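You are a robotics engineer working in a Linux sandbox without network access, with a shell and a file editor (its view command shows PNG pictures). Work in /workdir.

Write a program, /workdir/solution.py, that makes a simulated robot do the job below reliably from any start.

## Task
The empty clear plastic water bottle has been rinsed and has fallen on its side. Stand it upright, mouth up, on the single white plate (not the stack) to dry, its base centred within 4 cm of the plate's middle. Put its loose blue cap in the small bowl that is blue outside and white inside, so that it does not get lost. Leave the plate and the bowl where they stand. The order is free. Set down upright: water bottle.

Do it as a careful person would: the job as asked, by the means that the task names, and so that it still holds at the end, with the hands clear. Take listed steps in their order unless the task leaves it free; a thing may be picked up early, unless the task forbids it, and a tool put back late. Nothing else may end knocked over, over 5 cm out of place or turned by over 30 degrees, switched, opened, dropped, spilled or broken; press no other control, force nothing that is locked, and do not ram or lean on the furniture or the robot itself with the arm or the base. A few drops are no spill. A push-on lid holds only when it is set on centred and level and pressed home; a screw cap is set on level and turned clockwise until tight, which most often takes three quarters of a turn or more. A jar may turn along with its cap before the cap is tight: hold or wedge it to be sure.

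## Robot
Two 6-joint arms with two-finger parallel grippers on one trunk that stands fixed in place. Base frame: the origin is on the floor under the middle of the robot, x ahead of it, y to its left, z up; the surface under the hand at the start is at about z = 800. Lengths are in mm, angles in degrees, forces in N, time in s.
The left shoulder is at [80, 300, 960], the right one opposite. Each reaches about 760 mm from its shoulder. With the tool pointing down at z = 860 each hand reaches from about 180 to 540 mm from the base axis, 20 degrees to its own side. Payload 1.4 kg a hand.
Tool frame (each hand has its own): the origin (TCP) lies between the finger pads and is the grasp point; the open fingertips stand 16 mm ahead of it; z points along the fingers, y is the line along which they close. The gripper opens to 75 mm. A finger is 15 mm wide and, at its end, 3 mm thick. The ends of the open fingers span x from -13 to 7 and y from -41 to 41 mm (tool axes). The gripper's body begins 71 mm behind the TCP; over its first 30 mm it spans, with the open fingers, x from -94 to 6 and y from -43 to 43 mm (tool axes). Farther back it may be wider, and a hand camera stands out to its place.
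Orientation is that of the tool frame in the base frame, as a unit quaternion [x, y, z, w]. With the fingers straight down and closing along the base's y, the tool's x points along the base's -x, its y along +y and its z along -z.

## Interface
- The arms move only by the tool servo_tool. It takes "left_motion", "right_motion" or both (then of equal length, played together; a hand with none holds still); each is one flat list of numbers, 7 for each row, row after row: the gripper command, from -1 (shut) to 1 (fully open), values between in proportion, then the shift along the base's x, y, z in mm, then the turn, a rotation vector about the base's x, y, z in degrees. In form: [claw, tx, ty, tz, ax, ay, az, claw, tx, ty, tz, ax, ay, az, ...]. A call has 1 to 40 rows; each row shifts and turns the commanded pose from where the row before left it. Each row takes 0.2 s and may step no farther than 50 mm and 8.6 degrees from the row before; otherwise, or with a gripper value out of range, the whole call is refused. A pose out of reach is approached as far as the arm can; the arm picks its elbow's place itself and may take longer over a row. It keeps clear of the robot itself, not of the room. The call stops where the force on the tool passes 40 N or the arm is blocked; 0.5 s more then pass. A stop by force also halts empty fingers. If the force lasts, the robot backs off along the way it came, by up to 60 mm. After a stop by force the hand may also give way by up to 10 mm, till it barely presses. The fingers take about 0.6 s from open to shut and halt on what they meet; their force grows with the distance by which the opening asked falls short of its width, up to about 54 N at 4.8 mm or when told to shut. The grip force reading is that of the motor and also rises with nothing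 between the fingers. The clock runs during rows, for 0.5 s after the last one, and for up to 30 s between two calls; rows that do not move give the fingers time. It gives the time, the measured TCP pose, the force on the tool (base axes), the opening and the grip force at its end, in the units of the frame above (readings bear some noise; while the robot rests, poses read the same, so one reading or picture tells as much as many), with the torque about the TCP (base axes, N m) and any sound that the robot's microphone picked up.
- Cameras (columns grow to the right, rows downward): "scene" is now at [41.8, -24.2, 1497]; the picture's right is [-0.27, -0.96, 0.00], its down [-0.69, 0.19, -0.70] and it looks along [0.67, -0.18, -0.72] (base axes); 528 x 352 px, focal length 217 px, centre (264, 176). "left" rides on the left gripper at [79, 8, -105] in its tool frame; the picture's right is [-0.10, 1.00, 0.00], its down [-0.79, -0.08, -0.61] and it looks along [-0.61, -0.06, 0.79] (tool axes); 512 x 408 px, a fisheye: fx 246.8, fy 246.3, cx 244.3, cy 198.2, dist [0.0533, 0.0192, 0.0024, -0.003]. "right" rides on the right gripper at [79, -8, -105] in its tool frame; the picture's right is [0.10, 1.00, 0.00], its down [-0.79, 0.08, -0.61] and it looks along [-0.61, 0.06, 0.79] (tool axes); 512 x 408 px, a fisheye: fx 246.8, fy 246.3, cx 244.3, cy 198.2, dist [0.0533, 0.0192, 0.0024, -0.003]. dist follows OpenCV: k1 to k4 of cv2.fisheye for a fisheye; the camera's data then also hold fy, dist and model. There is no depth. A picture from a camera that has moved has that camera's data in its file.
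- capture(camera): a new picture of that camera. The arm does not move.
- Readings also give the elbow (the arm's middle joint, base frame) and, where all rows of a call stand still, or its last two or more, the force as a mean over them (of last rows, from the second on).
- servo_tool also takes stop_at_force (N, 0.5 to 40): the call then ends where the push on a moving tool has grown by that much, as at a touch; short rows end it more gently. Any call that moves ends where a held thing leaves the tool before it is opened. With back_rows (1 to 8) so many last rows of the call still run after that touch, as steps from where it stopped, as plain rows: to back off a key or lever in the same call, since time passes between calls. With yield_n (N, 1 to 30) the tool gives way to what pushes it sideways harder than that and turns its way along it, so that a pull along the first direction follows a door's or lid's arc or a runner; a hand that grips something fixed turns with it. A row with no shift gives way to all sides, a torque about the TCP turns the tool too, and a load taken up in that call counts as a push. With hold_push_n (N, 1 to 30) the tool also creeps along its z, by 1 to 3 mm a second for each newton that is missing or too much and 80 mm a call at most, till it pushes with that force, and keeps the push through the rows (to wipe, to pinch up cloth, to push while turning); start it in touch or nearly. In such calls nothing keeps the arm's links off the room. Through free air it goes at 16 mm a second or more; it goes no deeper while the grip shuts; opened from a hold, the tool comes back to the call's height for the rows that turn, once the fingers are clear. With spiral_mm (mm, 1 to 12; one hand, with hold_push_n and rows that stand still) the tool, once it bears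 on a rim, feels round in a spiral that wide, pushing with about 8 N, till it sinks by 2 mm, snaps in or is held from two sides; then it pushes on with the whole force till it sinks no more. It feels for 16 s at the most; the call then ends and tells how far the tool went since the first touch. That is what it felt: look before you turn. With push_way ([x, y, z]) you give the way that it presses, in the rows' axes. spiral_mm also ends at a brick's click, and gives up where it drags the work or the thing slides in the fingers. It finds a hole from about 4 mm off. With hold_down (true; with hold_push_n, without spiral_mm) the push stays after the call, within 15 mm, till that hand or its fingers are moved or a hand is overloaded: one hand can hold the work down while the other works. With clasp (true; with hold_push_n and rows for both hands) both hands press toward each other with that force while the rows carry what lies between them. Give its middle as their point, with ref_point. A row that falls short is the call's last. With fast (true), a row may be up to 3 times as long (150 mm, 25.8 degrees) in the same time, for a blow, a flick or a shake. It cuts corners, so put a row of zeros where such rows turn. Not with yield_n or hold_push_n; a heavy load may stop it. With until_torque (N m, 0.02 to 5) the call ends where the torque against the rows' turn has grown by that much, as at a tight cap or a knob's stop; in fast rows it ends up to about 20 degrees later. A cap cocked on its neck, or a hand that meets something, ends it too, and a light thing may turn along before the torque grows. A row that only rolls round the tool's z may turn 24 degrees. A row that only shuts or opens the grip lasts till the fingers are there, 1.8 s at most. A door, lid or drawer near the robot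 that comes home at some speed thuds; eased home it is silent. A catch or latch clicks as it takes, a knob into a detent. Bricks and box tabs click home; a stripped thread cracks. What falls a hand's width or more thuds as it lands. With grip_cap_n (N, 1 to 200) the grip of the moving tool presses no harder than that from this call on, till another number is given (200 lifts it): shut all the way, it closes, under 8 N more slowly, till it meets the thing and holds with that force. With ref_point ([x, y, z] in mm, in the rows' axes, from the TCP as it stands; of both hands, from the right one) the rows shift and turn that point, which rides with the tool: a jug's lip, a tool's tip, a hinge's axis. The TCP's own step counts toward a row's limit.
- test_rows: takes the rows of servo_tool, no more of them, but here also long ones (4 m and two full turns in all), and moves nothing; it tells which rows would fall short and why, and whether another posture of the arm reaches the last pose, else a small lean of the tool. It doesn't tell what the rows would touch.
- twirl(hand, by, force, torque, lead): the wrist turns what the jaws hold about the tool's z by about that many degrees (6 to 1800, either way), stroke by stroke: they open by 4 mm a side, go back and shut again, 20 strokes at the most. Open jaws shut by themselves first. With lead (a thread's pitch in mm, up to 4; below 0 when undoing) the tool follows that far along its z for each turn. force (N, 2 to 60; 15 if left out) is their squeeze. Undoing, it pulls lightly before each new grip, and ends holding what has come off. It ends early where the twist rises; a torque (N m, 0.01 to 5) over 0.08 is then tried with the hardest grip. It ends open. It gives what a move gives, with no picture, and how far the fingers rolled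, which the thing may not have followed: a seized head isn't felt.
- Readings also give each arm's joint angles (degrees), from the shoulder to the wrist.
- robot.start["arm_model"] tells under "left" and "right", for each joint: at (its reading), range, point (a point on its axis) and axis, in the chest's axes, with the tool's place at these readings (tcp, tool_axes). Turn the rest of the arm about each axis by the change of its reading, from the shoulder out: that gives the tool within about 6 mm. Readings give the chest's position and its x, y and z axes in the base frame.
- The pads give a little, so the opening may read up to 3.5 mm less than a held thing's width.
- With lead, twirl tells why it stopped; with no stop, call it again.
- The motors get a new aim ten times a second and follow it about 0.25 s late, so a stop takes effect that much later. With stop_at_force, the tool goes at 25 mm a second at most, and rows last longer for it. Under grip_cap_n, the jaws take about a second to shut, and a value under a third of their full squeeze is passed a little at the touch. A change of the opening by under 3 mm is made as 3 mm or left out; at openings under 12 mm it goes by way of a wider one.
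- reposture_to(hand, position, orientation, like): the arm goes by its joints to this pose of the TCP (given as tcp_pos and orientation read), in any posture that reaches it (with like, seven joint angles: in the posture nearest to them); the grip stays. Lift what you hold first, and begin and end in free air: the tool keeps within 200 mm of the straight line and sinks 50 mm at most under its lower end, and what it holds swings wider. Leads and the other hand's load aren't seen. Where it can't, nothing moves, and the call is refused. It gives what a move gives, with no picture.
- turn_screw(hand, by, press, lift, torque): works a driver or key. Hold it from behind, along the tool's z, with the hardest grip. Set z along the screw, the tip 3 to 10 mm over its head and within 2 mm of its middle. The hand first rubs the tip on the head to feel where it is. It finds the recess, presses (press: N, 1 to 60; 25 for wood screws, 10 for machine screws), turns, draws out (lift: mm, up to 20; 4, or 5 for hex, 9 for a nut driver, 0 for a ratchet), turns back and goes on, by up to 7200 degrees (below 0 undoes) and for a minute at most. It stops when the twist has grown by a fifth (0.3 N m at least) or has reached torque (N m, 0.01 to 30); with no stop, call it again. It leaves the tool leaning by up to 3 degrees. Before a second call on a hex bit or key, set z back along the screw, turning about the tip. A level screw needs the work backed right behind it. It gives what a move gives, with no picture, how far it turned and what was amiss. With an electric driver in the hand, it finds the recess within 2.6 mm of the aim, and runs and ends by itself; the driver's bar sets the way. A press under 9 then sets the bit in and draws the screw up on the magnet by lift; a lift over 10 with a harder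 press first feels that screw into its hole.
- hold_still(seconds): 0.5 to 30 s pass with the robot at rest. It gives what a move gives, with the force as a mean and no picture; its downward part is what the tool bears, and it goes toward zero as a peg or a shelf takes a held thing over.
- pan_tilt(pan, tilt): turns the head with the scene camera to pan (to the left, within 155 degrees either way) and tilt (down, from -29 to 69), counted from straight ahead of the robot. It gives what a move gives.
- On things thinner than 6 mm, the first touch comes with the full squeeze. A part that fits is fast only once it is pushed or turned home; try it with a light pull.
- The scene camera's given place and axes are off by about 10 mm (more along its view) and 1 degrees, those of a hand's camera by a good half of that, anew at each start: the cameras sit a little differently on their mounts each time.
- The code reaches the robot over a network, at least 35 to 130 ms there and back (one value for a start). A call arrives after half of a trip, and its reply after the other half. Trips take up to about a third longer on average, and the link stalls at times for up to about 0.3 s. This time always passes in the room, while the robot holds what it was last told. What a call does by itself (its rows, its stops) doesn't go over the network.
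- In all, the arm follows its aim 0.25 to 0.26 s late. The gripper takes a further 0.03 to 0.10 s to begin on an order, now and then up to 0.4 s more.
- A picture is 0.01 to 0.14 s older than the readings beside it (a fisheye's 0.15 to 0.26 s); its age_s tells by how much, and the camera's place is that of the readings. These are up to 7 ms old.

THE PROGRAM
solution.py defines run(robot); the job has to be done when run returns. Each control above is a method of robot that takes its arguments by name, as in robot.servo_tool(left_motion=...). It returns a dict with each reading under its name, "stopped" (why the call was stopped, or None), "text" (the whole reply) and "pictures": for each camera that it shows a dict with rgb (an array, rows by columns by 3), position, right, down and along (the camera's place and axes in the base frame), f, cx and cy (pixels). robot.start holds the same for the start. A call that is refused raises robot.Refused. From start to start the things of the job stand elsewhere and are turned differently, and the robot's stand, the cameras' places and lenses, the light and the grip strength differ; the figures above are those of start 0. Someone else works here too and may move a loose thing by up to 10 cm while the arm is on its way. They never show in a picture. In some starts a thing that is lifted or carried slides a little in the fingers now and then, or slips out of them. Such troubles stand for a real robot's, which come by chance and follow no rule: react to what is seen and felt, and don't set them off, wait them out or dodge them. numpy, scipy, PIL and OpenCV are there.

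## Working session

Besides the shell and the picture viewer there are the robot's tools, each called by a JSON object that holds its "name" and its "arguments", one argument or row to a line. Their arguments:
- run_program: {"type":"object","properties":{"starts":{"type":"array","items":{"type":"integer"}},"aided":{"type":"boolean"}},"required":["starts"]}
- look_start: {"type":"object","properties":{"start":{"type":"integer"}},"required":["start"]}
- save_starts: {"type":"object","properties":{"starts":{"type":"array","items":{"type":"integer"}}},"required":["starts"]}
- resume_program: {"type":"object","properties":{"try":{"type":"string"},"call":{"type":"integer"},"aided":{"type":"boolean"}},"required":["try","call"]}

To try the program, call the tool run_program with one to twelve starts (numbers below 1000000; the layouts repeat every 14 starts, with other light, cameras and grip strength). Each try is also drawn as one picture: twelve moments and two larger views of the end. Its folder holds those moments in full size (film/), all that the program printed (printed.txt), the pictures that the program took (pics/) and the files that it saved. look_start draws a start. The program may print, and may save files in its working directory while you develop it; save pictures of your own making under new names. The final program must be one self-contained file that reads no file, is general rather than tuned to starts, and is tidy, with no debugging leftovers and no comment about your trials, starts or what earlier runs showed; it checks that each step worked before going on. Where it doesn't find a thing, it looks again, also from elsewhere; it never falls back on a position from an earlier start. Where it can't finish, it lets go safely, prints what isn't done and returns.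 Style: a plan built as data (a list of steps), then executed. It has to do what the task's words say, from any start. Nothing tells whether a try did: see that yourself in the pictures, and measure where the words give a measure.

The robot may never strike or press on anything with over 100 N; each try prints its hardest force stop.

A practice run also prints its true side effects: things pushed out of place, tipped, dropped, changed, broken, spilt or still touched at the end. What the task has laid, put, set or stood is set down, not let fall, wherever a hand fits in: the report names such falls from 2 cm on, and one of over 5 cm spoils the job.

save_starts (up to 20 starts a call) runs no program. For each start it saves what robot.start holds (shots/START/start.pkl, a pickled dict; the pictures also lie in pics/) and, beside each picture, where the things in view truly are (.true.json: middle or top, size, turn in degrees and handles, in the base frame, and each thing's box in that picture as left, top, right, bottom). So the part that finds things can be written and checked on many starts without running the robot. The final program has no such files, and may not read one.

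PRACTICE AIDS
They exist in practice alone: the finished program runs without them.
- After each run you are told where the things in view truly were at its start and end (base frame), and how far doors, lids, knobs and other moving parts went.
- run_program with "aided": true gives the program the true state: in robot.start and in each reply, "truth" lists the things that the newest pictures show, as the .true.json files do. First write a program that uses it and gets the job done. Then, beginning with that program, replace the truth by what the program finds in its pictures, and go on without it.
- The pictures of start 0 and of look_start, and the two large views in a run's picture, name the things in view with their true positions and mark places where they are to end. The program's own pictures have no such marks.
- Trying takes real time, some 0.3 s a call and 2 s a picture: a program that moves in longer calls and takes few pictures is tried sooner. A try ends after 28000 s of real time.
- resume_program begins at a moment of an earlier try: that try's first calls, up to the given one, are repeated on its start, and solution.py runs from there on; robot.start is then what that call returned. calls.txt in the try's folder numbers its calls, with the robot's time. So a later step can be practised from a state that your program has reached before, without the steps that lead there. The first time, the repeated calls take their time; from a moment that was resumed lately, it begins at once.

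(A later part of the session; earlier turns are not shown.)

```bash
cd /workdir && cat parts/f_steps.py
```

```text
# ---------------------------------------------------------------- the job

# How each thing is looked for: its finders, the score that it must reach, the y beyond which the left hand looks,
# and the hand's stance: how far over the thing it aims, from what distance and with what lean.
Kind = namedtuple("Kind", "name find fit least divide rise distance lean")


def round_finders(score, height):
    return partial(find_round, score, COUNTER + height), partial(fit_round, score)


PLATE = Kind("plate", *round_finders(plate_score, PLATE_RIM), 0.5, -150, 40, 160, 38)
BOWL = Kind("bowl", *round_finders(bowl_score, BOWL_RIM), 0.45, 50, -10, 110, 10)
CAP = Kind("cap", *round_finders(cap_score, CAP_HEIGHT / 2), 0.42, 50, 0, 155, 10)
BOTTLE = Kind("bottle", find_bottle, fit_bottle, 0.33, -50, 0, 170, 15)
HEAD_POSES = ((-8, 55), (4, 60), (-22, 52))
SWEEP = [np.array([x, y, COUNTER + 45.0]) for y in (-100, 100, -300, 300, -480) for x in (440, 600)]


class Job:
    """The steps of the job. Each checks its own result, and raises Setback if that is not right."""

    def __init__(self, robot):
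        self.robot, self.room = robot, Room()
        self.arms = [Arm(robot, name, self.room) for name in ("left", "right")]
        self.arm, self.head_poses = self.arms[0], cycle(HEAD_POSES)
        self.hints, self.head_errors = {}, {}
        self.taken_from = self.cap_in_hand = self.label = None

    def use(self, arm):
        if arm is not self.arm:
            self.arm.park()
        self.arm = arm
        return arm

    # Looking

    def overview(self):
        return View(self.robot.capture(camera="scene")["pictures"]["scene"])

    def survey(self):
        """Note from the head camera, with the arms out of the way, where each thing seems to be."""
        for arm in self.arms:
            arm.park()
        pan, tilt = next(self.head_poses)
        self.robot.pan_tilt(pan=pan, tilt=tilt)
        view = self.overview()
        for kind, outline in ((PLATE, None), (BOWL, BOWL_OUTLINE), (BOTTLE, BOTTLE_OUTLINE), (CAP, None)):
            fits = self.hints[kind] = [fit for fit in kind.find(view) if fit.score > 0.5 * kind.least]
            setattr(self.room, kind.name, fits[0] if fits else None)
            if fits and outline:
                view.hide(hull(fits[0], outline))

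    def view_of(self, kind, spot):
        """Bring a hand to where it sees that spot from well above the counter, and look."""
        left, right = self.arms
        arm = self.arm if self.arm.claw == -1 else self.use(left if spot[1] > kind.divide else right)
        stances = [arm.facing(spot + kind.rise * UP, pointing(arm.bearing(spot) + yaw, kind.lean), kind.distance + back)
                   for back in (0, 25, 50, 100) for yaw in (0, -35, 35)]
        arm.travel(*max(stances, key=lambda pose: min(
            self.room.clearance(placed(arm.points(), *pose), COUNTER + 95) - 35, 4 * arm.slack(*pose), 0)))
        return arm.look()

    def sight(self, kind, view, near, within=150):
        """Measure a thing that should be near that point, if this view shows it."""
        if kind is CAP:
            view.hide(hull(self.room.bowl, BOWL_OUTLINE))
        fits = kind.find(view, near, within)
        if not fits or fits[0].score < kind.least:
            return None
        setattr(self.room, kind.name, fits[0])
        return fits[0]

    def seek(self, kind):
        """Look at a thing with a hand's camera: where it seemed to be, else all over the counter."""
        known, hints = getattr(self.room, kind.name), self.hints[kind]
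        for spot in [fit.centre for fit in [known, *hints[1:3]] if fit] + SWEEP:
            for _ in range(3):
                view = self.view_of(kind, spot)
                fit = self.sight(kind, view, spot)
                if not fit:
                    break
                if level_gap(fit.centre, spot) < 50:
                    if hints and level_gap(fit.centre, hints[0].centre) < 45:
                        self.head_errors[kind] = (hints[0].centre - fit.centre) * [1, 1, 0]
                    return view
                spot = fit.centre
        raise Setback(f"the {kind.name} is not to be seen")

    def track(self, kind, view):
        """Measure a thing again from close by."""
        last = getattr(self.room, kind.name)
        fit = kind.fit(view, last)
        if fit.score < kind.least or np.linalg.norm(fit.centre - last.centre) > 25:
            raise Setback(f"the {kind.name} is no longer where it was")
        setattr(self.room, kind.name, fit)
        return fit

    def check_grip(self, gaps, name):
        if not gaps[0] < self.arm.gap() < gaps[1]:
            raise Setback(f"the {name} is not in the fingers")

    # The cap

    def cap_is_in_bowl(self):
        view, bowl = self.seek(BOWL), self.room.bowl
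        cap = refine(view, cap_score, Found(bowl.at(BOWL_FLOOR + CAP_HEIGHT / 2 - BOWL_RIM)), [10, 10, 3], 8)
        return cap.score > CAP.least and level_gap(cap.centre, bowl.centre) < 35

    def find_cap(self):
        view = self.seek(CAP)
        if self.room.plate:
            self.sight(PLATE, view, self.room.plate.centre, 60)

    def grasp_cap(self):
        arm, rot = plan_cap_grasp(self.arms, self.room)
        self.use(arm).grip(CAP_OPENING)
        arm.travel(*cap_grasp_pose(self.room.cap, rot, 65))
        for above in (22, 1.5):
            arm.slide(*cap_grasp_pose(self.track(CAP, arm.look()), rot, above))
        cap = self.track(CAP, arm.look())
        self.taken_from = pos, rot = arm.pose()
        self.cap_in_hand = cap.seen_from(pos, rot).centre * [1, 0, 1]
        arm.grip(0, CAP_SQUEEZE)
        self.check_grip(CAP_GAPS, "cap")
        arm.slide(*arm.facing(pos + 45 * UP, rot, 0), within=10)
        self.check_grip(CAP_GAPS, "cap")

    def bowl_pose(self, above):
        """The tool's pose that holds the cap that far above the bowl's floor."""
        floor = self.room.bowl.centre + (BOWL_FLOOR - BOWL_RIM) * UP
        rot = self.arm.facing(floor + 90 * UP, pointing(self.arm.bearing(floor), 18), 0)[1]
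        return floor + (CAP_HEIGHT / 2 + above) * UP - rot @ self.cap_in_hand, rot

    def carry_cap(self):
        for _ in range(3):
            aim = self.room.bowl.centre
            self.arm.travel(*self.bowl_pose(80))
            self.check_grip(CAP_GAPS, "cap")
            if not self.sight(BOWL, self.arm.look(), aim):
                self.seek(BOWL)
            elif level_gap(self.room.bowl.centre, aim) < 20:
                return
        raise Setback("the bowl is not under the cap")

    def lower_cap(self):
        self.arm.slide(*self.bowl_pose(3))
        self.check_grip(CAP_GAPS, "cap")

    def release_cap(self):
        arm = self.arm
        arm.grip(CAP_RELEASE)
        pos, rot = arm.pose()
        arm.slide(*arm.facing(pos + 75 * UP, rot, 0), within=10)
        arm.grip(OPEN)

    # The bottle

    def bottle_is_on_plate(self):
        view, plate = self.seek(PLATE), self.room.plate
        fits = find_bottle(view, plate.centre, PLATE_RADIUS, lying=False)
        if not fits or fits[0].score < BOTTLE.least:
            return False
        bottle = self.room.bottle = fits[0]
        return angle_between(bottle.axis, UP) < 7 and level_gap(bottle.at(BASE / 2), plate.centre) < 27

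    def find_bottle(self):
        view = self.seek(BOTTLE)
        view.hide(hull(self.room.bottle, BOTTLE_OUTLINE))
        self.sight(PLATE, view, self.room.plate.centre, 60)

    def pick_bottle(self, grips):
        grasp = plan_bottle_grasp(self.arms, self.room.bottle, grips)
        if grasp.margin < -2:
            raise Setback("no grasp reaches the bottle")
        arm = self.use(grasp.arm)
        arm.grip(OPEN)
        arm.travel(*arm.facing(*bottle_grasp_pose(self.room.bottle, grasp.grip, grasp.inward), 105))
        grasp = plan_bottle_grasp([arm], self.track(BOTTLE, arm.look()), [grasp.grip])
        for distance in (52, 0):
            arm.slide(*arm.facing(*bottle_grasp_pose(self.room.bottle, grasp.grip, grasp.inward), distance))
            view = arm.look()
            self.track(BOTTLE, view)
        self.taken_from = pos, rot = arm.pose()
        held = self.room.bottle.seen_from(pos, rot)
        if np.linalg.norm(held.at(grasp.grip.height) - [0, 0, 5]) > 14:
            raise Setback("the bottle is not between the fingers")
        self.label = view.seen_from(pos, rot), held
        arm.grip(0, BOTTLE_SQUEEZE)
        arm.load, self.room.bottle = Found(held.centre * [1, 0, 1], held.axis * [1, 0, 1]), None
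        self.check_grip(BOTTLE_GAPS, "bottle")
        arm.slide(*arm.facing(pos + 50 * UP, rot, 0), within=10)
        self.held_bottle()
        return grasp

    def held_bottle(self):
        """Measure how the bottle sits in the fingers now."""
        self.check_grip(BOTTLE_GAPS, "bottle")
        view, pose = self.arm.look(), self.arm.pose()
        fit = follow_label(*self.label, view.seen_from(*pose))
        if fit.score < 0.3:
            raise Setback("the bottle has shifted in the fingers")
        self.arm.load = fit
        return fit.carried(*pose)

    def bring_bottle_round(self):
        """If no standing grip can take the bottle as it lies, lay it over the plate in a handier direction."""
        if plan_bottle_grasp(self.arms, self.room.bottle, STANDING_GRIPS).margin > 3:
            return
        grasp = self.pick_bottle(TURNING_GRIPS)
        pos, rot = plan_laying_pose(self.arms, grasp)
        self.arm.travel(*self.arm.facing(pos + 30 * UP, rot, 0))
        self.held_bottle()
        self.arm.touch_down(70)
        self.release_bottle()
        self.find_bottle()

    def grasp_bottle(self):
        self.pick_bottle(STANDING_GRIPS)

    def plate_pose(self, above):
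        """The tool's pose that holds the bottle upright that far above the plate's middle."""
        yaw, margin = best_standing_yaw(self.arm, self.arm.load)
        if margin < -2:
            raise Setback("the bottle cannot be stood from this grip")
        return standing_pose(self.arm.load, self.room.plate_floor() + above * UP, yaw)

    def plate_has_stayed(self):
        """The held bottle blocks the hand's camera, so the head's checks the plate, and follows it if it has moved."""
        view, aim = self.overview(), self.room.plate
        view.pos -= np.median(list(self.head_errors.values()) or [np.zeros(3)], 0)
        for points in (hand_points(self.arm.gap()), hull(self.arm.load, BOTTLE_OUTLINE)):
            view.hide(placed(points, *self.arm.pose()))
        plate = max([PLATE.fit(view, aim), *PLATE.find(view, aim.centre, 150)], key=lambda fit: fit.score)
        if plate.score < 0.42:
            raise Setback("the plate is not under the bottle")
        if level_gap(plate.centre, aim.centre) > 18:
            self.room.plate = plate
        return self.room.plate is aim

    def turn_bottle(self):
        for _ in range(3):
            self.arm.travel(*self.plate_pose(42))
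            self.held_bottle()
            if self.plate_has_stayed():
                return
        raise Setback("the plate is not under the bottle")

    def lower_bottle(self):
        for _ in range(4):
            self.arm.slide(*self.plate_pose(22), pace=10, within=4)
            if angle_between(self.held_bottle().axis, UP) < 2.5:
                break
        self.arm.touch_down(60)
        if angle_between(self.held_bottle().axis, UP) > 6:
            raise Setback("the bottle leans")

    def release_bottle(self):
        arm = self.arm
        self.room.bottle, arm.load = arm.load.carried(*arm.pose()), None
        arm.grip(OPEN)
        arm.back_off(70)

    # After a setback

    def holding(self):
        return self.arm.claw == -1 and self.arm.gap() > 8

    def take_back(self):
        """Carry a thing that is still held firmly back to where it was taken."""
        arm = self.arm
        if self.holding() and (arm.load is None or arm.gap() > BOTTLE_GAPS[0]):
            pos, rot = self.taken_from
            arm.travel(*arm.facing(pos + 45 * UP, rot, 0))
            arm.slide(pos + 20 * UP, rot, within=4)

    def set_down(self):
        if self.holding():
            self.arm.touch_down(140)

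    def let_go(self):
        if self.holding():
            self.arm.grip(OPEN if self.arm.load else CAP_RELEASE)
        self.arm.load = None

    def withdraw(self):
        self.arm.back_off(70)

    def open_hand(self):
        self.arm.grip(OPEN)


# ---------------------------------------------------------------- the plan

Errand = namedtuple("Errand", "goal is_done steps")
PLAN = [
    Errand("put the cap in the bowl", Job.cap_is_in_bowl,
           [Job.find_cap, Job.grasp_cap, Job.carry_cap, Job.lower_cap, Job.release_cap]),
    Errand("stand the bottle on the plate", Job.bottle_is_on_plate,
           [Job.find_bottle, Job.bring_bottle_round, Job.grasp_bottle, Job.turn_bottle, Job.lower_bottle,
            Job.release_bottle]),
]
RECOVERY = [Job.take_back, Job.set_down, Job.let_go, Job.withdraw, Job.open_hand]


def carry_out(job, errand, attempts):
    """Work at an errand until a look shows it done; after a setback, let go and start from a new survey."""
    for _ in range(attempts):
        try:
            if not job.hints:
                job.survey()
            if errand.is_done(job):
                return True
            for step in errand.steps:
                step(job)
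            if errand.is_done(job):
                return True
            raise Setback("the result does not look right")
        except (Setback, job.robot.Refused) as setback:
            print(f"Setback while trying to {errand.goal}: {setback}")
            job.hints = {}
            for step in RECOVERY:
                with suppress(Setback, job.robot.Refused):
                    step(job)
    return False


def run(robot):
    job = Job(robot)
    for errand in PLAN:
        carry_out(job, errand, attempts=4)
    undone = [errand.goal for errand in PLAN if not carry_out(job, errand, attempts=2)]
    for arm in job.arms:
        with suppress(Setback, robot.Refused):
            arm.park()
    print(f"Not done: {'; '.join(undone)}" if undone else "Done: the bottle stands on the plate, the cap is in the bowl.")
```

```bash
cd /workdir && cat runs/010_start35/trace.txt | cut -c1-200 | sed -n 20,260p
```

```text
     track cap 0.76 at [ 450. -193.  804.] err [ 0.4  7.3 -2.3] 
14 t23 right slide [ 445. -194.  816.] err [-0.7 -0.5 -0.1] 0.3deg slack 52 lean 15 gap 54.0
15   look grasp_cap skew [-2.5  3.4 -4.7]
     track cap 0.74 at [ 451. -194.  804.] err [ 1.4  6.2 -2.4] 
16 grip 0 -> 30.8 15.1
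17 t29 right slide [ 444. -195.  861.] err [-0.8 -0.7 -2.5] 0.4deg slack 42 lean 15 gap 31.0
18 t32 right travel [ 491. -323.  906.] err [-1.4 -0.  -1.4] 0.4deg slack 34 lean 18 gap 31.0
19   look carry_cap skew [-2.2  3.2 -4.5]
     sight bowl 0.67 at [ 499. -325.  856.] err [ 3.5 -0.2 -0.6] 
22 t37 right slide [ 491. -325.  828.] err [ 3.  -0.5  0.8] 0.5deg slack 50 lean 18 gap 31.0
23 grip 39.0 -> 39.0 0.1
24 t41 right slide [ 495. -325.  904.] err [-1.7 -0.9 -3.6] 0.6deg slack 35 lean 19 gap 39.0
25 grip 75.0 -> 74.9 0.1
26 t44 right travel [ 479. -324.  955.] err [-0.5  0.4 -0.5] 0.2deg slack 12 lean 10 gap 74.9
27   look cap_is_in_bowl/seek/view_of skew [-2.3  3.2 -4.3]
     sight bowl 0.68 at [ 498. -324.  856.] err [ 3.   0.7 -1. ] 
28 t47 right travel [ 330. -435. 1000.] err [-1.4  0.5  0.9] 0.2deg slack 16 lean 15 gap 74.9
29 t51 left travel [444.  91. 986.] err [ 0.2  1.4 -0.9] 0.7deg slack 45 lean 38 gap 75.0
30   look bottle_is_on_plate/seek/view_of skew [-0.5 -2.5  1.8]
     sight plate 0.56 at [531.  38. 821.] err [-1.5  2.8  1.8] 
31 t54 left travel [499. 159. 994.] err [-1.5  1.2  0.7] 0.2deg slack 7 lean 21 gap 75.0
32   look find_bottle/seek/view_of skew [-0.8 -2.5  1.8]
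     sight bottle 0.45 at [550. 110. 825.] err [ 13.1  -5.3 -22. ] tilt 102.1/106 hd -90
     sight plate 0.70 at [531.  42. 821.] err [-0.7  6.7  2.2] 
     grasp left (12, 22, 1, 0) margin -7.5 inward [ 0.4  0.2 -0.9]
     grasp left (0, -22, -1, 2.0) margin 9.0 inward [ 0.6  0.2 -0.8]
33 grip 75.0 -> 75.0 0.1
34 t63 left travel [483. 131. 918.] err [ 0.8 -0.4  0.7] 0.2deg slack 6 lean 40 gap 75.0
35   look bring_bottle_round/pick_bottle skew [ 1.2 -0.1  1.4]
  35 track raised the bottle is no longer where it was
Setback while trying to stand the bottle on the plate: the bottle is no longer where it was
36 t66 left slide [428. 127. 965.] err [-0.9  2.5  0. ] 0.2deg slack 2 lean 53 gap 75.0
37 grip 75.0 -> 75.0 0.1
38 t71 left travel [ 330.  435. 1000.] err [-0.8  0.2 -0.4] 0.3deg slack 13 lean 15 gap 75.0
     hint plate 0.66 at [539.  41. 819.] err [6.6 6.1 0.5]  | plate 0.65 at [536.  40. 820.] err [4.3 5.2 0.9]  | plate 0.65 at [539.  44. 819.] err [7.  8.5 0.4] 
     hint bowl 0.69 at [ 503. -322.  858.] err [8.1 2.5 1.1]  | bowl 0.69 at [ 503. -323.  858.] err [7.9 1.7 0.6] 
     hint bottle 0.36 at [556. 124. 833.] err [ 19.5   8.9 -14. ] tilt 100.3/106 hd -91 | bottle 0.36 at [548. 123. 842.] err [11.5  8.4 -5. ] tilt 103.3/106 hd -88
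     hint cap 0.30 at [ 717. -385.  806.] err [219.2 -59.4  -7.6]  | cap 0.28 at [ 715. -404.  806.] err [216.7 -78.3  -8.3]  | cap 0.25 at [ 482. -292.  806.] err [-16.   34.3  -7.8] 
41 t78 left travel [452.  88. 986.] err [-0.6  1.8 -1.9] 0.5deg slack 44 lean 38 gap 75.0
42   look bottle_is_on_plate/seek/view_of skew [-0.5 -3.1  2. ]
     sight plate 0.53 at [533.  38. 824.] err [0.5 3.  4.8] 
43 t82 left travel [499. 160. 995.] err [-0.8  0.3  0.1] 0.2deg slack 5 lean 21 gap 75.0
44   look find_bottle/seek/view_of skew [-0.9 -3.5  2.4]
     sight bottle 0.46 at [553. 109. 827.] err [ 16.1  -6.3 -19.8] tilt 102.1/106 hd -91
     sight plate 0.71 at [533.  41. 824.] err [1.4 6.3 4.6] 
     grasp left (12, 22, 1, 0) margin -5.1 inward [ 0.4  0.2 -0.9]
     grasp left (0, -22, -1, 2.0) margin 8.8 inward [ 0.7  0.1 -0.7]
45 grip 75.0 -> 75.0 0.0
46 t90 left travel [474. 132. 910.] err [-0.6  1.4 -0.7] 0.3deg slack 9 lean 47 gap 75.0
47   look bring_bottle_round/pick_bottle skew [ 1.9 -0.4  1.2]
  47 track raised the bottle is no longer where it was
Setback while trying to stand the bottle on the plate: the bottle is no longer where it was
48 t93 left slide [421. 128. 962.] err [ 0.8 -0.3 -0. ] 0.3deg slack 5 lean 49 gap 75.0
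49 grip 75.0 -> 75.0 0.1
50 t98 left travel [ 330.  435. 1000.] err [-0.4 -1.7 -1. ] 0.2deg slack 13 lean 15 gap 75.0
     hint plate 0.69 at [538.  40. 819.] err [5.8 5.3 0.4]  | plate 0.69 at [536.  40. 820.] err [3.9 4.9 0.7]  | plate 0.65 at [538.  45. 819.] err [ 5.9 10.   0.2] 
     hint bowl 0.72 at [ 503. -322.  857.] err [8.2 3.1 0.5]  | bowl 0.72 at [ 503. -323.  857.] err [ 8.   2.2 -0.5]  | bowl 0.25 at [ 694. -628.  857.] err [ 198.9 -303.2    0.4] 
     hint bottle 0.46 at [553. 124. 835.] err [ 15.7   8.9 -11.5] tilt 98.1/106 hd -93 | bottle 0.45 at [547. 123. 843.] err [10.4  7.7 -4.3] tilt 99.2/106 hd -91
     hint cap 0.24 at [ 716. -393.  806.] err [217.5 -66.9  -8. ]  | cap 0.22 at [ 461. -325.  806.] err [-37.2   0.8  -7.9] 
53 t105 left travel [451.  87. 986.] err [-0.7  1.4 -1.9] 0.5deg slack 44 lean 38 gap 75.0
54   look bottle_is_on_plate/seek/view_of skew [-0.7 -2.9  1.7]
     sight plate 0.54 at [532.  40. 824.] err [-0.   5.1  5.5] 
55 t108 left travel [495. 160. 997.] err [-0.5 -0.5 -0.3] 0.2deg slack 6 lean 21 gap 75.0
56   look find_bottle/seek/view_of skew [-0.7 -2.9  1.9]
     sight bottle 0.46 at [552. 109. 825.] err [ 14.7  -6.2 -21.8] tilt 101.9/106 hd -90
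     sight plate 0.70 at [532.  40. 822.] err [0.2 5.4 3. ] 
     grasp left (12, 22, 1, 0) margin -7.3 inward [ 0.4  0.2 -0.9]
     grasp left (0, -22, -1, 2.0) margin 9.2 inward [ 0.6  0.2 -0.8]
57 grip 75.0 -> 75.0 0.0
58 t116 left travel [484. 130. 918.] err [0.3 1.  1. ] 0.3deg slack 6 lean 40 gap 75.0
59   look bring_bottle_round/pick_bottle skew [ 1.6 -0.3  1.1]
  59 track raised the bottle is no longer where it was
Setback while trying to stand the bottle on the plate: the bottle is no longer where it was
60 t119 left slide [439. 124. 976.] err [ 0.7 -0.7 -1.2] 0.2deg slack 2 lean 41 gap 75.0
61 grip 75.0 -> 75.0 0.1
62 t124 left travel [ 330.  435. 1000.] err [-0.3  0.9 -1.5] 0.2deg slack 13 lean 15 gap 75.0
     hint plate 0.66 at [538.  41. 820.] err [5.9 5.6 0.6]  | plate 0.66 at [536.  40. 820.] err [3.7 4.7 1. ]  | plate 0.65 at [537.  43. 819.] err [ 4.8  7.8 -0. ] 
     hint bowl 0.70 at [ 503. -323.  857.] err [8.2 1.8 0.4]  | bowl 0.69 at [ 503. -322.  858.] err [8.2 3.1 0.9] 
     hint 
     hint cap 0.40 at [564. 172. 806.] err [ 65.6 497.6  -7.8]  | cap 0.39 at [587. 172. 806.] err [ 89.  498.   -7.9]  | cap 0.28 at [ 721. -362.  806.] err [223.4 -36.2  -7.6] 
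65 t131 left travel [451.  88. 986.] err [-0.8  2.4  0. ] 0.3deg slack 44 lean 38 gap 75.0
66   look bottle_is_on_plate/seek/view_of skew [-1.  -3.5  2.1]
     sight plate 0.52 at [535.  38. 826.] err [2.8 3.3 6.6] 
67 t135 left travel [ 330.  435. 1000.] err [-0.7 -0.4 -1.8] 0.6deg slack 10 lean 15 gap 75.0
68 t138 right travel [ 401. -120. 1009.] err [-2.2 -1.5 -1.1] 0.3deg slack 11 lean 15 gap 74.9
69   look find_bottle/seek/view_of skew [-1.8  3.1 -4.6]
     sight bottle none
70 t142 right travel [ 535. -124. 1000.] err [-0.4  0.  -0.3] 0.3deg slack 10 lean 24 gap 74.9
71   look find_bottle/seek/view_of skew [-2.7  2.9 -4.7]
     sight bottle none
72 t148 right travel [ 330. -435. 1000.] err [ 0.2  0.2 -0.2] 0.3deg slack 16 lean 15 gap 74.9
73 t151 left travel [ 401.  120. 1009.] err [-2.2  2.4  0.3] 0.4deg slack 2 lean 15 gap 75.0
74   look find_bottle/seek/view_of skew [-0.8 -2.8  2.1]
     sight bottle 0.40 at [573. 102. 801.] err [ 36.  -13.3 -46.2] tilt 95.5/106 hd -98
75 t155 left travel [522. 138. 963.] err [-4.4  2.5  1.2] 0.7deg slack 4 lean 19 gap 75.0
76   look find_bottle/seek/view_of skew [-0.6 -3.   2.5]
     sight bottle 0.43 at [540. 120. 848.] err [3.4 5.4 1.2] tilt 105.6/106 hd -91
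     sight plate 0.73 at [532.  40. 822.] err [0.2 5.3 3.5] 
     grasp left (12, 22, 1, 0) margin 0.1 inward [ 0.4  0.2 -0.9]
     grasp left (0, -22, -1, 2.0) margin 12.0 inward [ 0.6  0.2 -0.8]
77 grip 75.0 -> 75.0 0.0
78 t163 left travel [479. 135. 947.] err [ 0.9  1.2 -1. ] 0.6deg slack 5 lean 37 gap 75.0
79   look bring_bottle_round/pick_bottle skew [ 1.6 -0.1  1. ]
     track bottle 0.52 at [542. 122. 847.] err [ 5.1  7.2 -0.4] tilt 106.9/106 hd -90
     grasp left (0, -22, -1, 2.0) margin 12.0 inward [ 0.6  0.2 -0.8]
81 t167 left slide [510. 146. 903.] err [-0.8 -0.4 -0.9] 0.5deg slack 8 lean 38 gap 75.0
82   look bring_bottle_round/pick_bottle skew [2.1 0.2 0.9]
     track bottle 0.55 at [543. 124. 847.] err [6.1 9.1 0. ] tilt 105.8/106 hd -90
83 t169 left slide [540. 161. 862.] err [ 0.6 -0.7  0.3] 0.4deg slack 11 lean 37 gap 75.0
84   look bring_bottle_round/pick_bottle skew [ 1.8 -0.3  1.1]
     track bottle 0.65 at [543. 124. 847.] err [ 5.8  9.1 -0.5] tilt 106.1/106 hd -90
85 grip 0 -> 58.9 8.5
86 t175 left slide [541. 160. 912.] err [-2.   0.5 -6.3] 0.7deg slack 11 lean 37 gap 58.9
87   look bring_bottle_round/pick_bottle/outer/held_bottle skew [ 1.9 -0.2  1.4]
     held bottle 0.88 at [544. 128. 887.] err [ 8.3 14.2 -3.1] tilt 107.9/106 hd -90 grip [41.   0.1 10.7] slant [-0.2  1.6]
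89 t189 left travel [513.   9. 884.] err [-1.7  3.  -5. ] 0.6deg slack 10 lean 10 gap 58.9
90   look bring_bottle_round/outer/held_bottle skew [ 1.2 -1.4  0.9]
     held bottle 0.76 at [531.  44. 869.] err [-2.8  2.2 -9.2] tilt 91.9/89 hd 61 grip [43.  -0.5  9.7] slant [-0.2  0.4]
103 touched [875.9, 871.9, 868.1, 864.8, 862.1, 858.4, 854.0, 852.8, 848.2, 848.0, 847.8, 848.1]
104 grip 75.0 -> 74.9 0.1
106 t208 left slide [503.  17. 914.] err [1.  0.1 1.8] 0.3deg slack 8 lean 11 gap 74.9
107 t212 left travel [473.  58. 996.] err [ 0.5  0.8 -3.5] 0.3deg slack 3 lean 21 gap 74.9
108   look bring_bottle_round/find_bottle/seek/view_of skew [ 0.1 -1.5  1.9]
     sight bottle 0.56 at [532.  47. 837.] err [-0.6  4.5 -4.7] tilt 94.7/95 hd 59
     sight plate 0.70 at [528.  42. 818.] err [-4.1  7.  -0.7] 
     grasp left (12, 22, 1, 0) margin 7.9 inward [ 0.2 -0.2 -1. ]
109 grip 75.0 -> 74.9 0.0
110 t220 left travel [527.  93. 938.] err [-0.6  1.2 -0.6] 0.4deg slack 4 lean 23 gap 74.9
111   look grasp_bottle/pick_bottle skew [ 1.  -1.2  2.8]
     track bottle 0.56 at [536.  46. 839.] err [ 2.7  2.8 -3.1] tilt 94.7/95 hd 58
     grasp left (12, 22, 1, 0) margin 7.9 inward [ 0.2 -0.2 -1. ]
114 t225 left slide [535.  71. 892.] err [ 0.2 -1.1  6.2] 0.4deg slack 6 lean 22 gap 74.9
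115   look grasp_bottle/pick_bottle skew [ 1.1 -1.6  2. ]
     track bottle 0.55 at [534.  43. 839.] err [ 1.3  0.4 -2.8] tilt 94.5/95 hd 58
117 t229 left slide [536.  49. 843.] err [-0.8 -0.9 -1.3] 0.6deg slack 15 lean 22 gap 74.9
118   look grasp_bottle/pick_bottle skew [ 1.1 -1.8  1.9]
     track bottle 0.53 at [537.  44. 839.] err [ 3.6  0.5 -3.2] tilt 94.2/95 hd 58
119 grip 0 -> 60.6 6.5
120 t234 left slide [536.  48. 892.] err [-0.8 -0.5  1. ] 0.2deg slack 2 lean 21 gap 60.6
121   look grasp_bottle/pick_bottle/outer/held_bottle skew [ 1.4 -1.8  2.2]
     held bottle 0.87 at [534.  46. 889.] err [ 1.   2.5 -2.5] tilt 92.3/95 hd 58 grip [-3.6  0.8  4.1] slant [ -0.4 -13.8]
122 t242 left travel [523.  44. 956.] err [-1.1  2.  -3.5] 0.7deg slack 39 lean 76 gap 58.5
123   look turn_bottle/outer/held_bottle skew [-0.5 -3.1  2. ]
     held bottle 0.41 at [534.  31. 954.] err [ 1.6 -6.1  7.4] tilt 6.6/3 hd 160 grip [-4.1 -8.  15.7] slant [ -1.  -19.6]
     stayed True plate 0.70 at [528.  42. 818.] err [-4.1  7.  -0.7]  [array([5., 1., 0.]), array([ 6.3, -4.2,  0. ]), array([ 3.2,  2.3, -0. ]), array([ 1.6, 15.2,  0. ])]
125 t246 left slide [518.  57. 940.] err [-0.2 -0.9 -0.8] 0.4deg slack 40 lean 70 gap 58.5
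126   look lower_bottle/outer/held_bottle skew [-0.5 -3.2  2.4]
     held bottle 0.40 at [525.  41. 933.] err [-0.8 -4.1  6.9] tilt 3.0/9 hd -81 grip [-2.1 -9.5 14.4] slant [ -2.8 -17.6]
127 t248 left slide [520.  57. 941.] err [-0.4 -1.   0.2] 0.3deg slack 39 lean 72 gap 58.5
128   look lower_bottle/outer/held_bottle skew [-0.5 -3.1  2.6]
     held bottle 0.39 at [529.  42. 937.] err [ 0.7 -3.2  8.6] tilt 4.2/8 hd 122 grip [-4.5 -8.1 14. ] slant [ -0.4 -21.2]
129 t251 left slide [519.  56. 940.] err [ 0.4  1.7 -2. ] 0.5deg slack 42 lean 68 gap 58.5
130   look lower_bottle/outer/held_bottle skew [-0.9 -3.1  2.1]
     held bottle 0.40 at [530.  43. 931.] err [ 0.7 -5.6  7.9] tilt 2.2/12 hd -48 grip [-3.7 -8.  15.9] slant [ -1.7 -19.3]
133 touched [944.6, 944.6, 944.6, 926.2, 926.2, 927.1, 927.1, 924.5, 924.5, 924.7, 926.7, 924.1]
134   look lower_bottle/outer/held_bottle skew [-0.7 -2.6  1.8]
     held bottle 0.40 at [529.  44. 929.] err [-0.1 -5.2  5.8] tilt 2.5/12 hd -24 grip [-3.9 -8.1 15.3] slant [ -1.2 -19.7]
135 grip 75.0 -> 74.5 0.0
   !! truth moved 136 water bottle [512.0, 57.0, 914.0] [508.0, 59.0, 913.0]
136 t260 left slide [462.  89. 962.] err [ 2.6 -1.1  5. ] 1.1deg slack 29 lean 67 gap 74.5
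137 t262 left travel [442.  90. 984.] err [ 0.8  1.8 -1.5] 0.3deg slack 42 lean 38 gap 74.5
138   look bottle_is_on_plate/seek/view_of skew [-0.6 -3.1  1.9]
     sight plate 0.57 at [533.  37. 822.] err [0.6 1.6 3.3] 
Setback while trying to stand the bottle on the plate: the result does not look right
139 t266 left slide [ 404.  112. 1039.] err [-1.   0.8 -1.1] 0.4deg slack 31 lean 38 gap 74.5
140 grip 75.0 -> 74.5 0.1
141 t270 left travel [ 330.  435. 1000.] err [ 0.1  0.7 -1.7] 0.5deg slack 10 lean 15 gap 74.5
     hint plate 0.73 at [538.  43. 820.] err [6.4 7.6 0.6]  | plate 0.72 at [536.  42. 820.] err [3.6 7.3 1. ]  | plate 0.71 at [536.  42. 820.] err [3.7 7.5 0.5] 
     hint bowl 0.70 at [ 505. -323.  857.] err [9.5 1.6 0.1]  | bowl 0.70 at [ 504. -323.  857.] err [8.9 2.2 0.4]  | bowl 0.68 at [ 502. -324.  857.] err [ 6.6  0.9 -0.1] 
     hint bottle 0.41 at [566.  72. 844.] err [ 57.1  13.7 -68.7] tilt 50.1/0 hd 5 | bottle 0.40 at [560.  70. 850.] err [ 50.7  11.9 -62.8] tilt 53.2/0 hd 6 | bottle 0.40 at [560.  71. 850.] err [ 50
     hint cap 0.27 at [ 494. -292.  806.] err [-4.5 34.2 -7.8]  | cap 0.26 at [ 716. -423.  806.] err [218.1 -96.6  -7.6]  | cap 0.24 at [ 471. -311.  806.] err [-27.5  14.8  -7.8] 
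144 t276 right travel [ 485. -322.  955.] err [-1.1 -1.5 -1.2] 0.5deg slack 11 lean 10 gap 74.9
145   look cap_is_in_bowl/seek/view_of skew [-2.6  3.2 -4.5]
     sight bowl 0.68 at [ 498. -322.  856.] err [ 3.3  2.9 -1.3] 
146 t279 right travel [ 330. -435. 1000.] err [0.  0.7 0.1] 0.3deg slack 16 lean 15 gap 74.9
147 t283 left travel [452.  89. 986.] err [-0.7  1.8 -2.3] 0.6deg slack 41 lean 38 gap 74.5
148   look bottle_is_on_plate/seek/view_of skew [-0.6 -2.9  1.9]
     sight plate 0.60 at [532.  37. 821.] err [-0.   2.1  2.2] 
149 t286 left travel [ 446.   95. 1050.] err [-0.6  0.8 -2.1] 0.4deg slack 4 lean 25 gap 74.5
150   look find_bottle/seek/view_of skew [ 0.1 -2.3  2.2]
     sight bottle none
151 t290 left travel [ 479.  137. 1038.] err [-0.8  1.4 -1.1] 0.4deg slack 5 lean 26 gap 74.5
152   look find_bottle/seek/view_of skew [-1.8 -2.1  2.4]
     sight bottle none
153 t293 left travel [ 479.  138. 1038.] err [-0.8  1.2 -1. ] 0.3deg slack 3 lean 26 gap 74.5
154   look find_bottle/seek/view_of skew [-2.  -2.2  2.3]
     sight bottle none
155 t300 left travel [ 330.  435. 1000.] err [-1.  -0.2 -3.4] 0.8deg slack 11 lean 15 gap 74.5
156 t303 right travel [ 401. -120. 1009.] err [-0.2 -0.1 -0.8] 0.4deg slack 10 lean 15 gap 74.9
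157   look find_bottle/seek/view_of skew [-1.9  3.  -4.5]
     sight bottle none
158 t307 right travel [ 535. -124. 1000.] err [-0.2 -0.8 -0.8] 0.3deg slack 9 lean 24 gap 74.9
159   look find_bottle/seek/view_of skew [-2.4  3.  -4.5]
     sight bottle 0.70 at [510.  65. 916.] err [1.2 6.8 2.7] tilt 1.6/0 hd -98
160 t312 right travel [ 330. -435. 1000.] err [-0.9  0.6 -1.2] 0.2deg slack 16 lean 15 gap 74.9
161 t316 left travel [ 445.   99. 1052.] err [-0.6  0.9 -1.5] 0.1deg slack 4 lean 25 gap 74.5
162   look find_bottle/seek/view_of skew [ 0.2 -2.3  1.6]
     sight bottle 0.33 at [507.  60. 912.] err [-2.3  2.4 -0.7] tilt 1.2/0 hd 32
     sight plate 0.74 at [526.  37. 821.] err [-6.1  2.1  1.5] 
     grasp right (12, 22, 1, 0) margin 12.0 inward [ 0.8  0.6 -0. ]
     grasp right (12, 22, 1, 0) margin 12.0 inward [ 0.8  0.6 -0. ]
163 t322 left travel [ 330.  435. 1000.] err [ 0.9  1.8 -0.2] 0.3deg slack 11 lean 15 gap 74.5
164 grip 75.0 -> 74.9 0.1
165 t326 right travel [418.   1. 942.] err [-1.1  0.  -1.7] 0.4deg slack 20 lean 77 gap 74.9
166   look grasp_bottle/pick_bottle skew [-1.4  3.5 -6.3]
     track bottle 0.63 at [496.  65. 914.] err [-13.4   7.3   0.8] tilt 0.4/0 hd -114
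     grasp right (12, 22, 1, 0) margin 12.0 inward [ 1.  -0.2  0. ]
168 t334 right slide [441.  75. 930.] err [ 0.8 -0.1  0.5] 0.2deg slack 9 lean 78 gap 74.9
169   look grasp_bottle/pick_bottle skew [-1.2  1.4 -9.4]
     track bottle 0.55 at [488.  68. 919.] err [-21.2   9.8   5.9] tilt 0.4/0 hd -51
171 t338 right slide [483.  69. 925.] err [ 0.4 -0.6  0.3] 0.4deg slack 15 lean 78 gap 74.9
172   look grasp_bottle/pick_bottle skew [-1.3  1.6 -9.2]
     track bottle 0.39 at [495.  68. 923.] err [-13.6  10.2  10.5] tilt 6.1/0 hd 158
173 grip 0 -> 60.6 6.0
174 t343 right slide [483.  68. 974.] err [-0.2 -0.5 -3.6] 0.7deg slack 14 lean 78 gap 59.5
175   look grasp_bottle/pick_bottle/outer/held_bottle skew [-0.8  2.  -9.1]
     held bottle 0.63 at [497.  68. 963.] err [-11.6  12.2  12.4] tilt 7.9/0 hd 155 grip [-2.   3.6 13. ] slant [  1.7 -20.2]
176 t348 right travel [517.  27. 962.] err [-0.8 -0.8 -3.4] 0.5deg slack 52 lean 69 gap 59.3
177   look turn_bottle/outer/held_bottle skew [-1.   3.9 -5.3]
     held bottle 0.61 at [525.  32. 941.] err [-7.5  8.4  3. ] tilt 6.1/11 hd -16 grip [ 0.3  0.2 11.5] slant [  0.7 -18.8]
     stayed True plate 0.74 at [526.  37. 821.] err [-6.1  2.1  1.5]  [array([ 6.2, -1.3,  0. ]), array([ 6.3, -4.2,  0. ]), array([ 6.4,  5.6, -0. ]), array([ 1.6, 15.2,  0. ])]
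179 t351 right slide [517.  31. 943.] err [ 1.4 -0.1  3.6] 0.4deg slack 49 lean 71 gap 59.3
180   look lower_bottle/outer/held_bottle skew [-1.2  3.8 -5.3]
     held bottle 0.57 at [527.  37. 939.] err [-10.5  10.7   3. ] tilt 1.2/6 hd -148 grip [-0.2 -0.1 11. ] slant [  0.7 -19.6]
188 touched [966.4, 966.4, 963.8, 963.8, 959.3, 955.6, 951.6, 947.4, 944.0, 942.2, 941.8, 942.4]
189   look lower_bottle/outer/held_bottle skew [-1.2  3.5 -5.7]
     held bottle 0.58 at [528.  38. 919.] err [-10.3   9.9   5.4] tilt 2.1/5 hd -159 grip [-0.1 -0.1 10.7] slant [  0.9 -19.3]
190 grip 75.0 -> 75.0 0.0
191 t364 right slide [465.  -7. 948.] err [-2.3 -0.2 -8.3] 1.5deg slack 32 lean 72 gap 75.0
192 t369 right travel [ 330. -435. 1000.] err [-0.1  0.  -1.4] 0.2deg slack 16 lean 15 gap 75.0
193 t372 left travel [440.  86. 987.] err [ 0.4  1.8 -1.6] 0.3deg slack 42 lean 38 gap 74.5
194   look bottle_is_on_plate/seek/view_of skew [-0.  -2.8  1.7]
     sight plate 0.52 at [531.  36. 821.] err [-1.1  0.8  2. ] 
195 t377 left travel [ 330.  435. 1000.] err [ 0.6  1.5 -2.1] 0.1deg slack 11 lean 15 gap 74.5
Done: the bottle stands on the plate, the cap is in the bowl.
```

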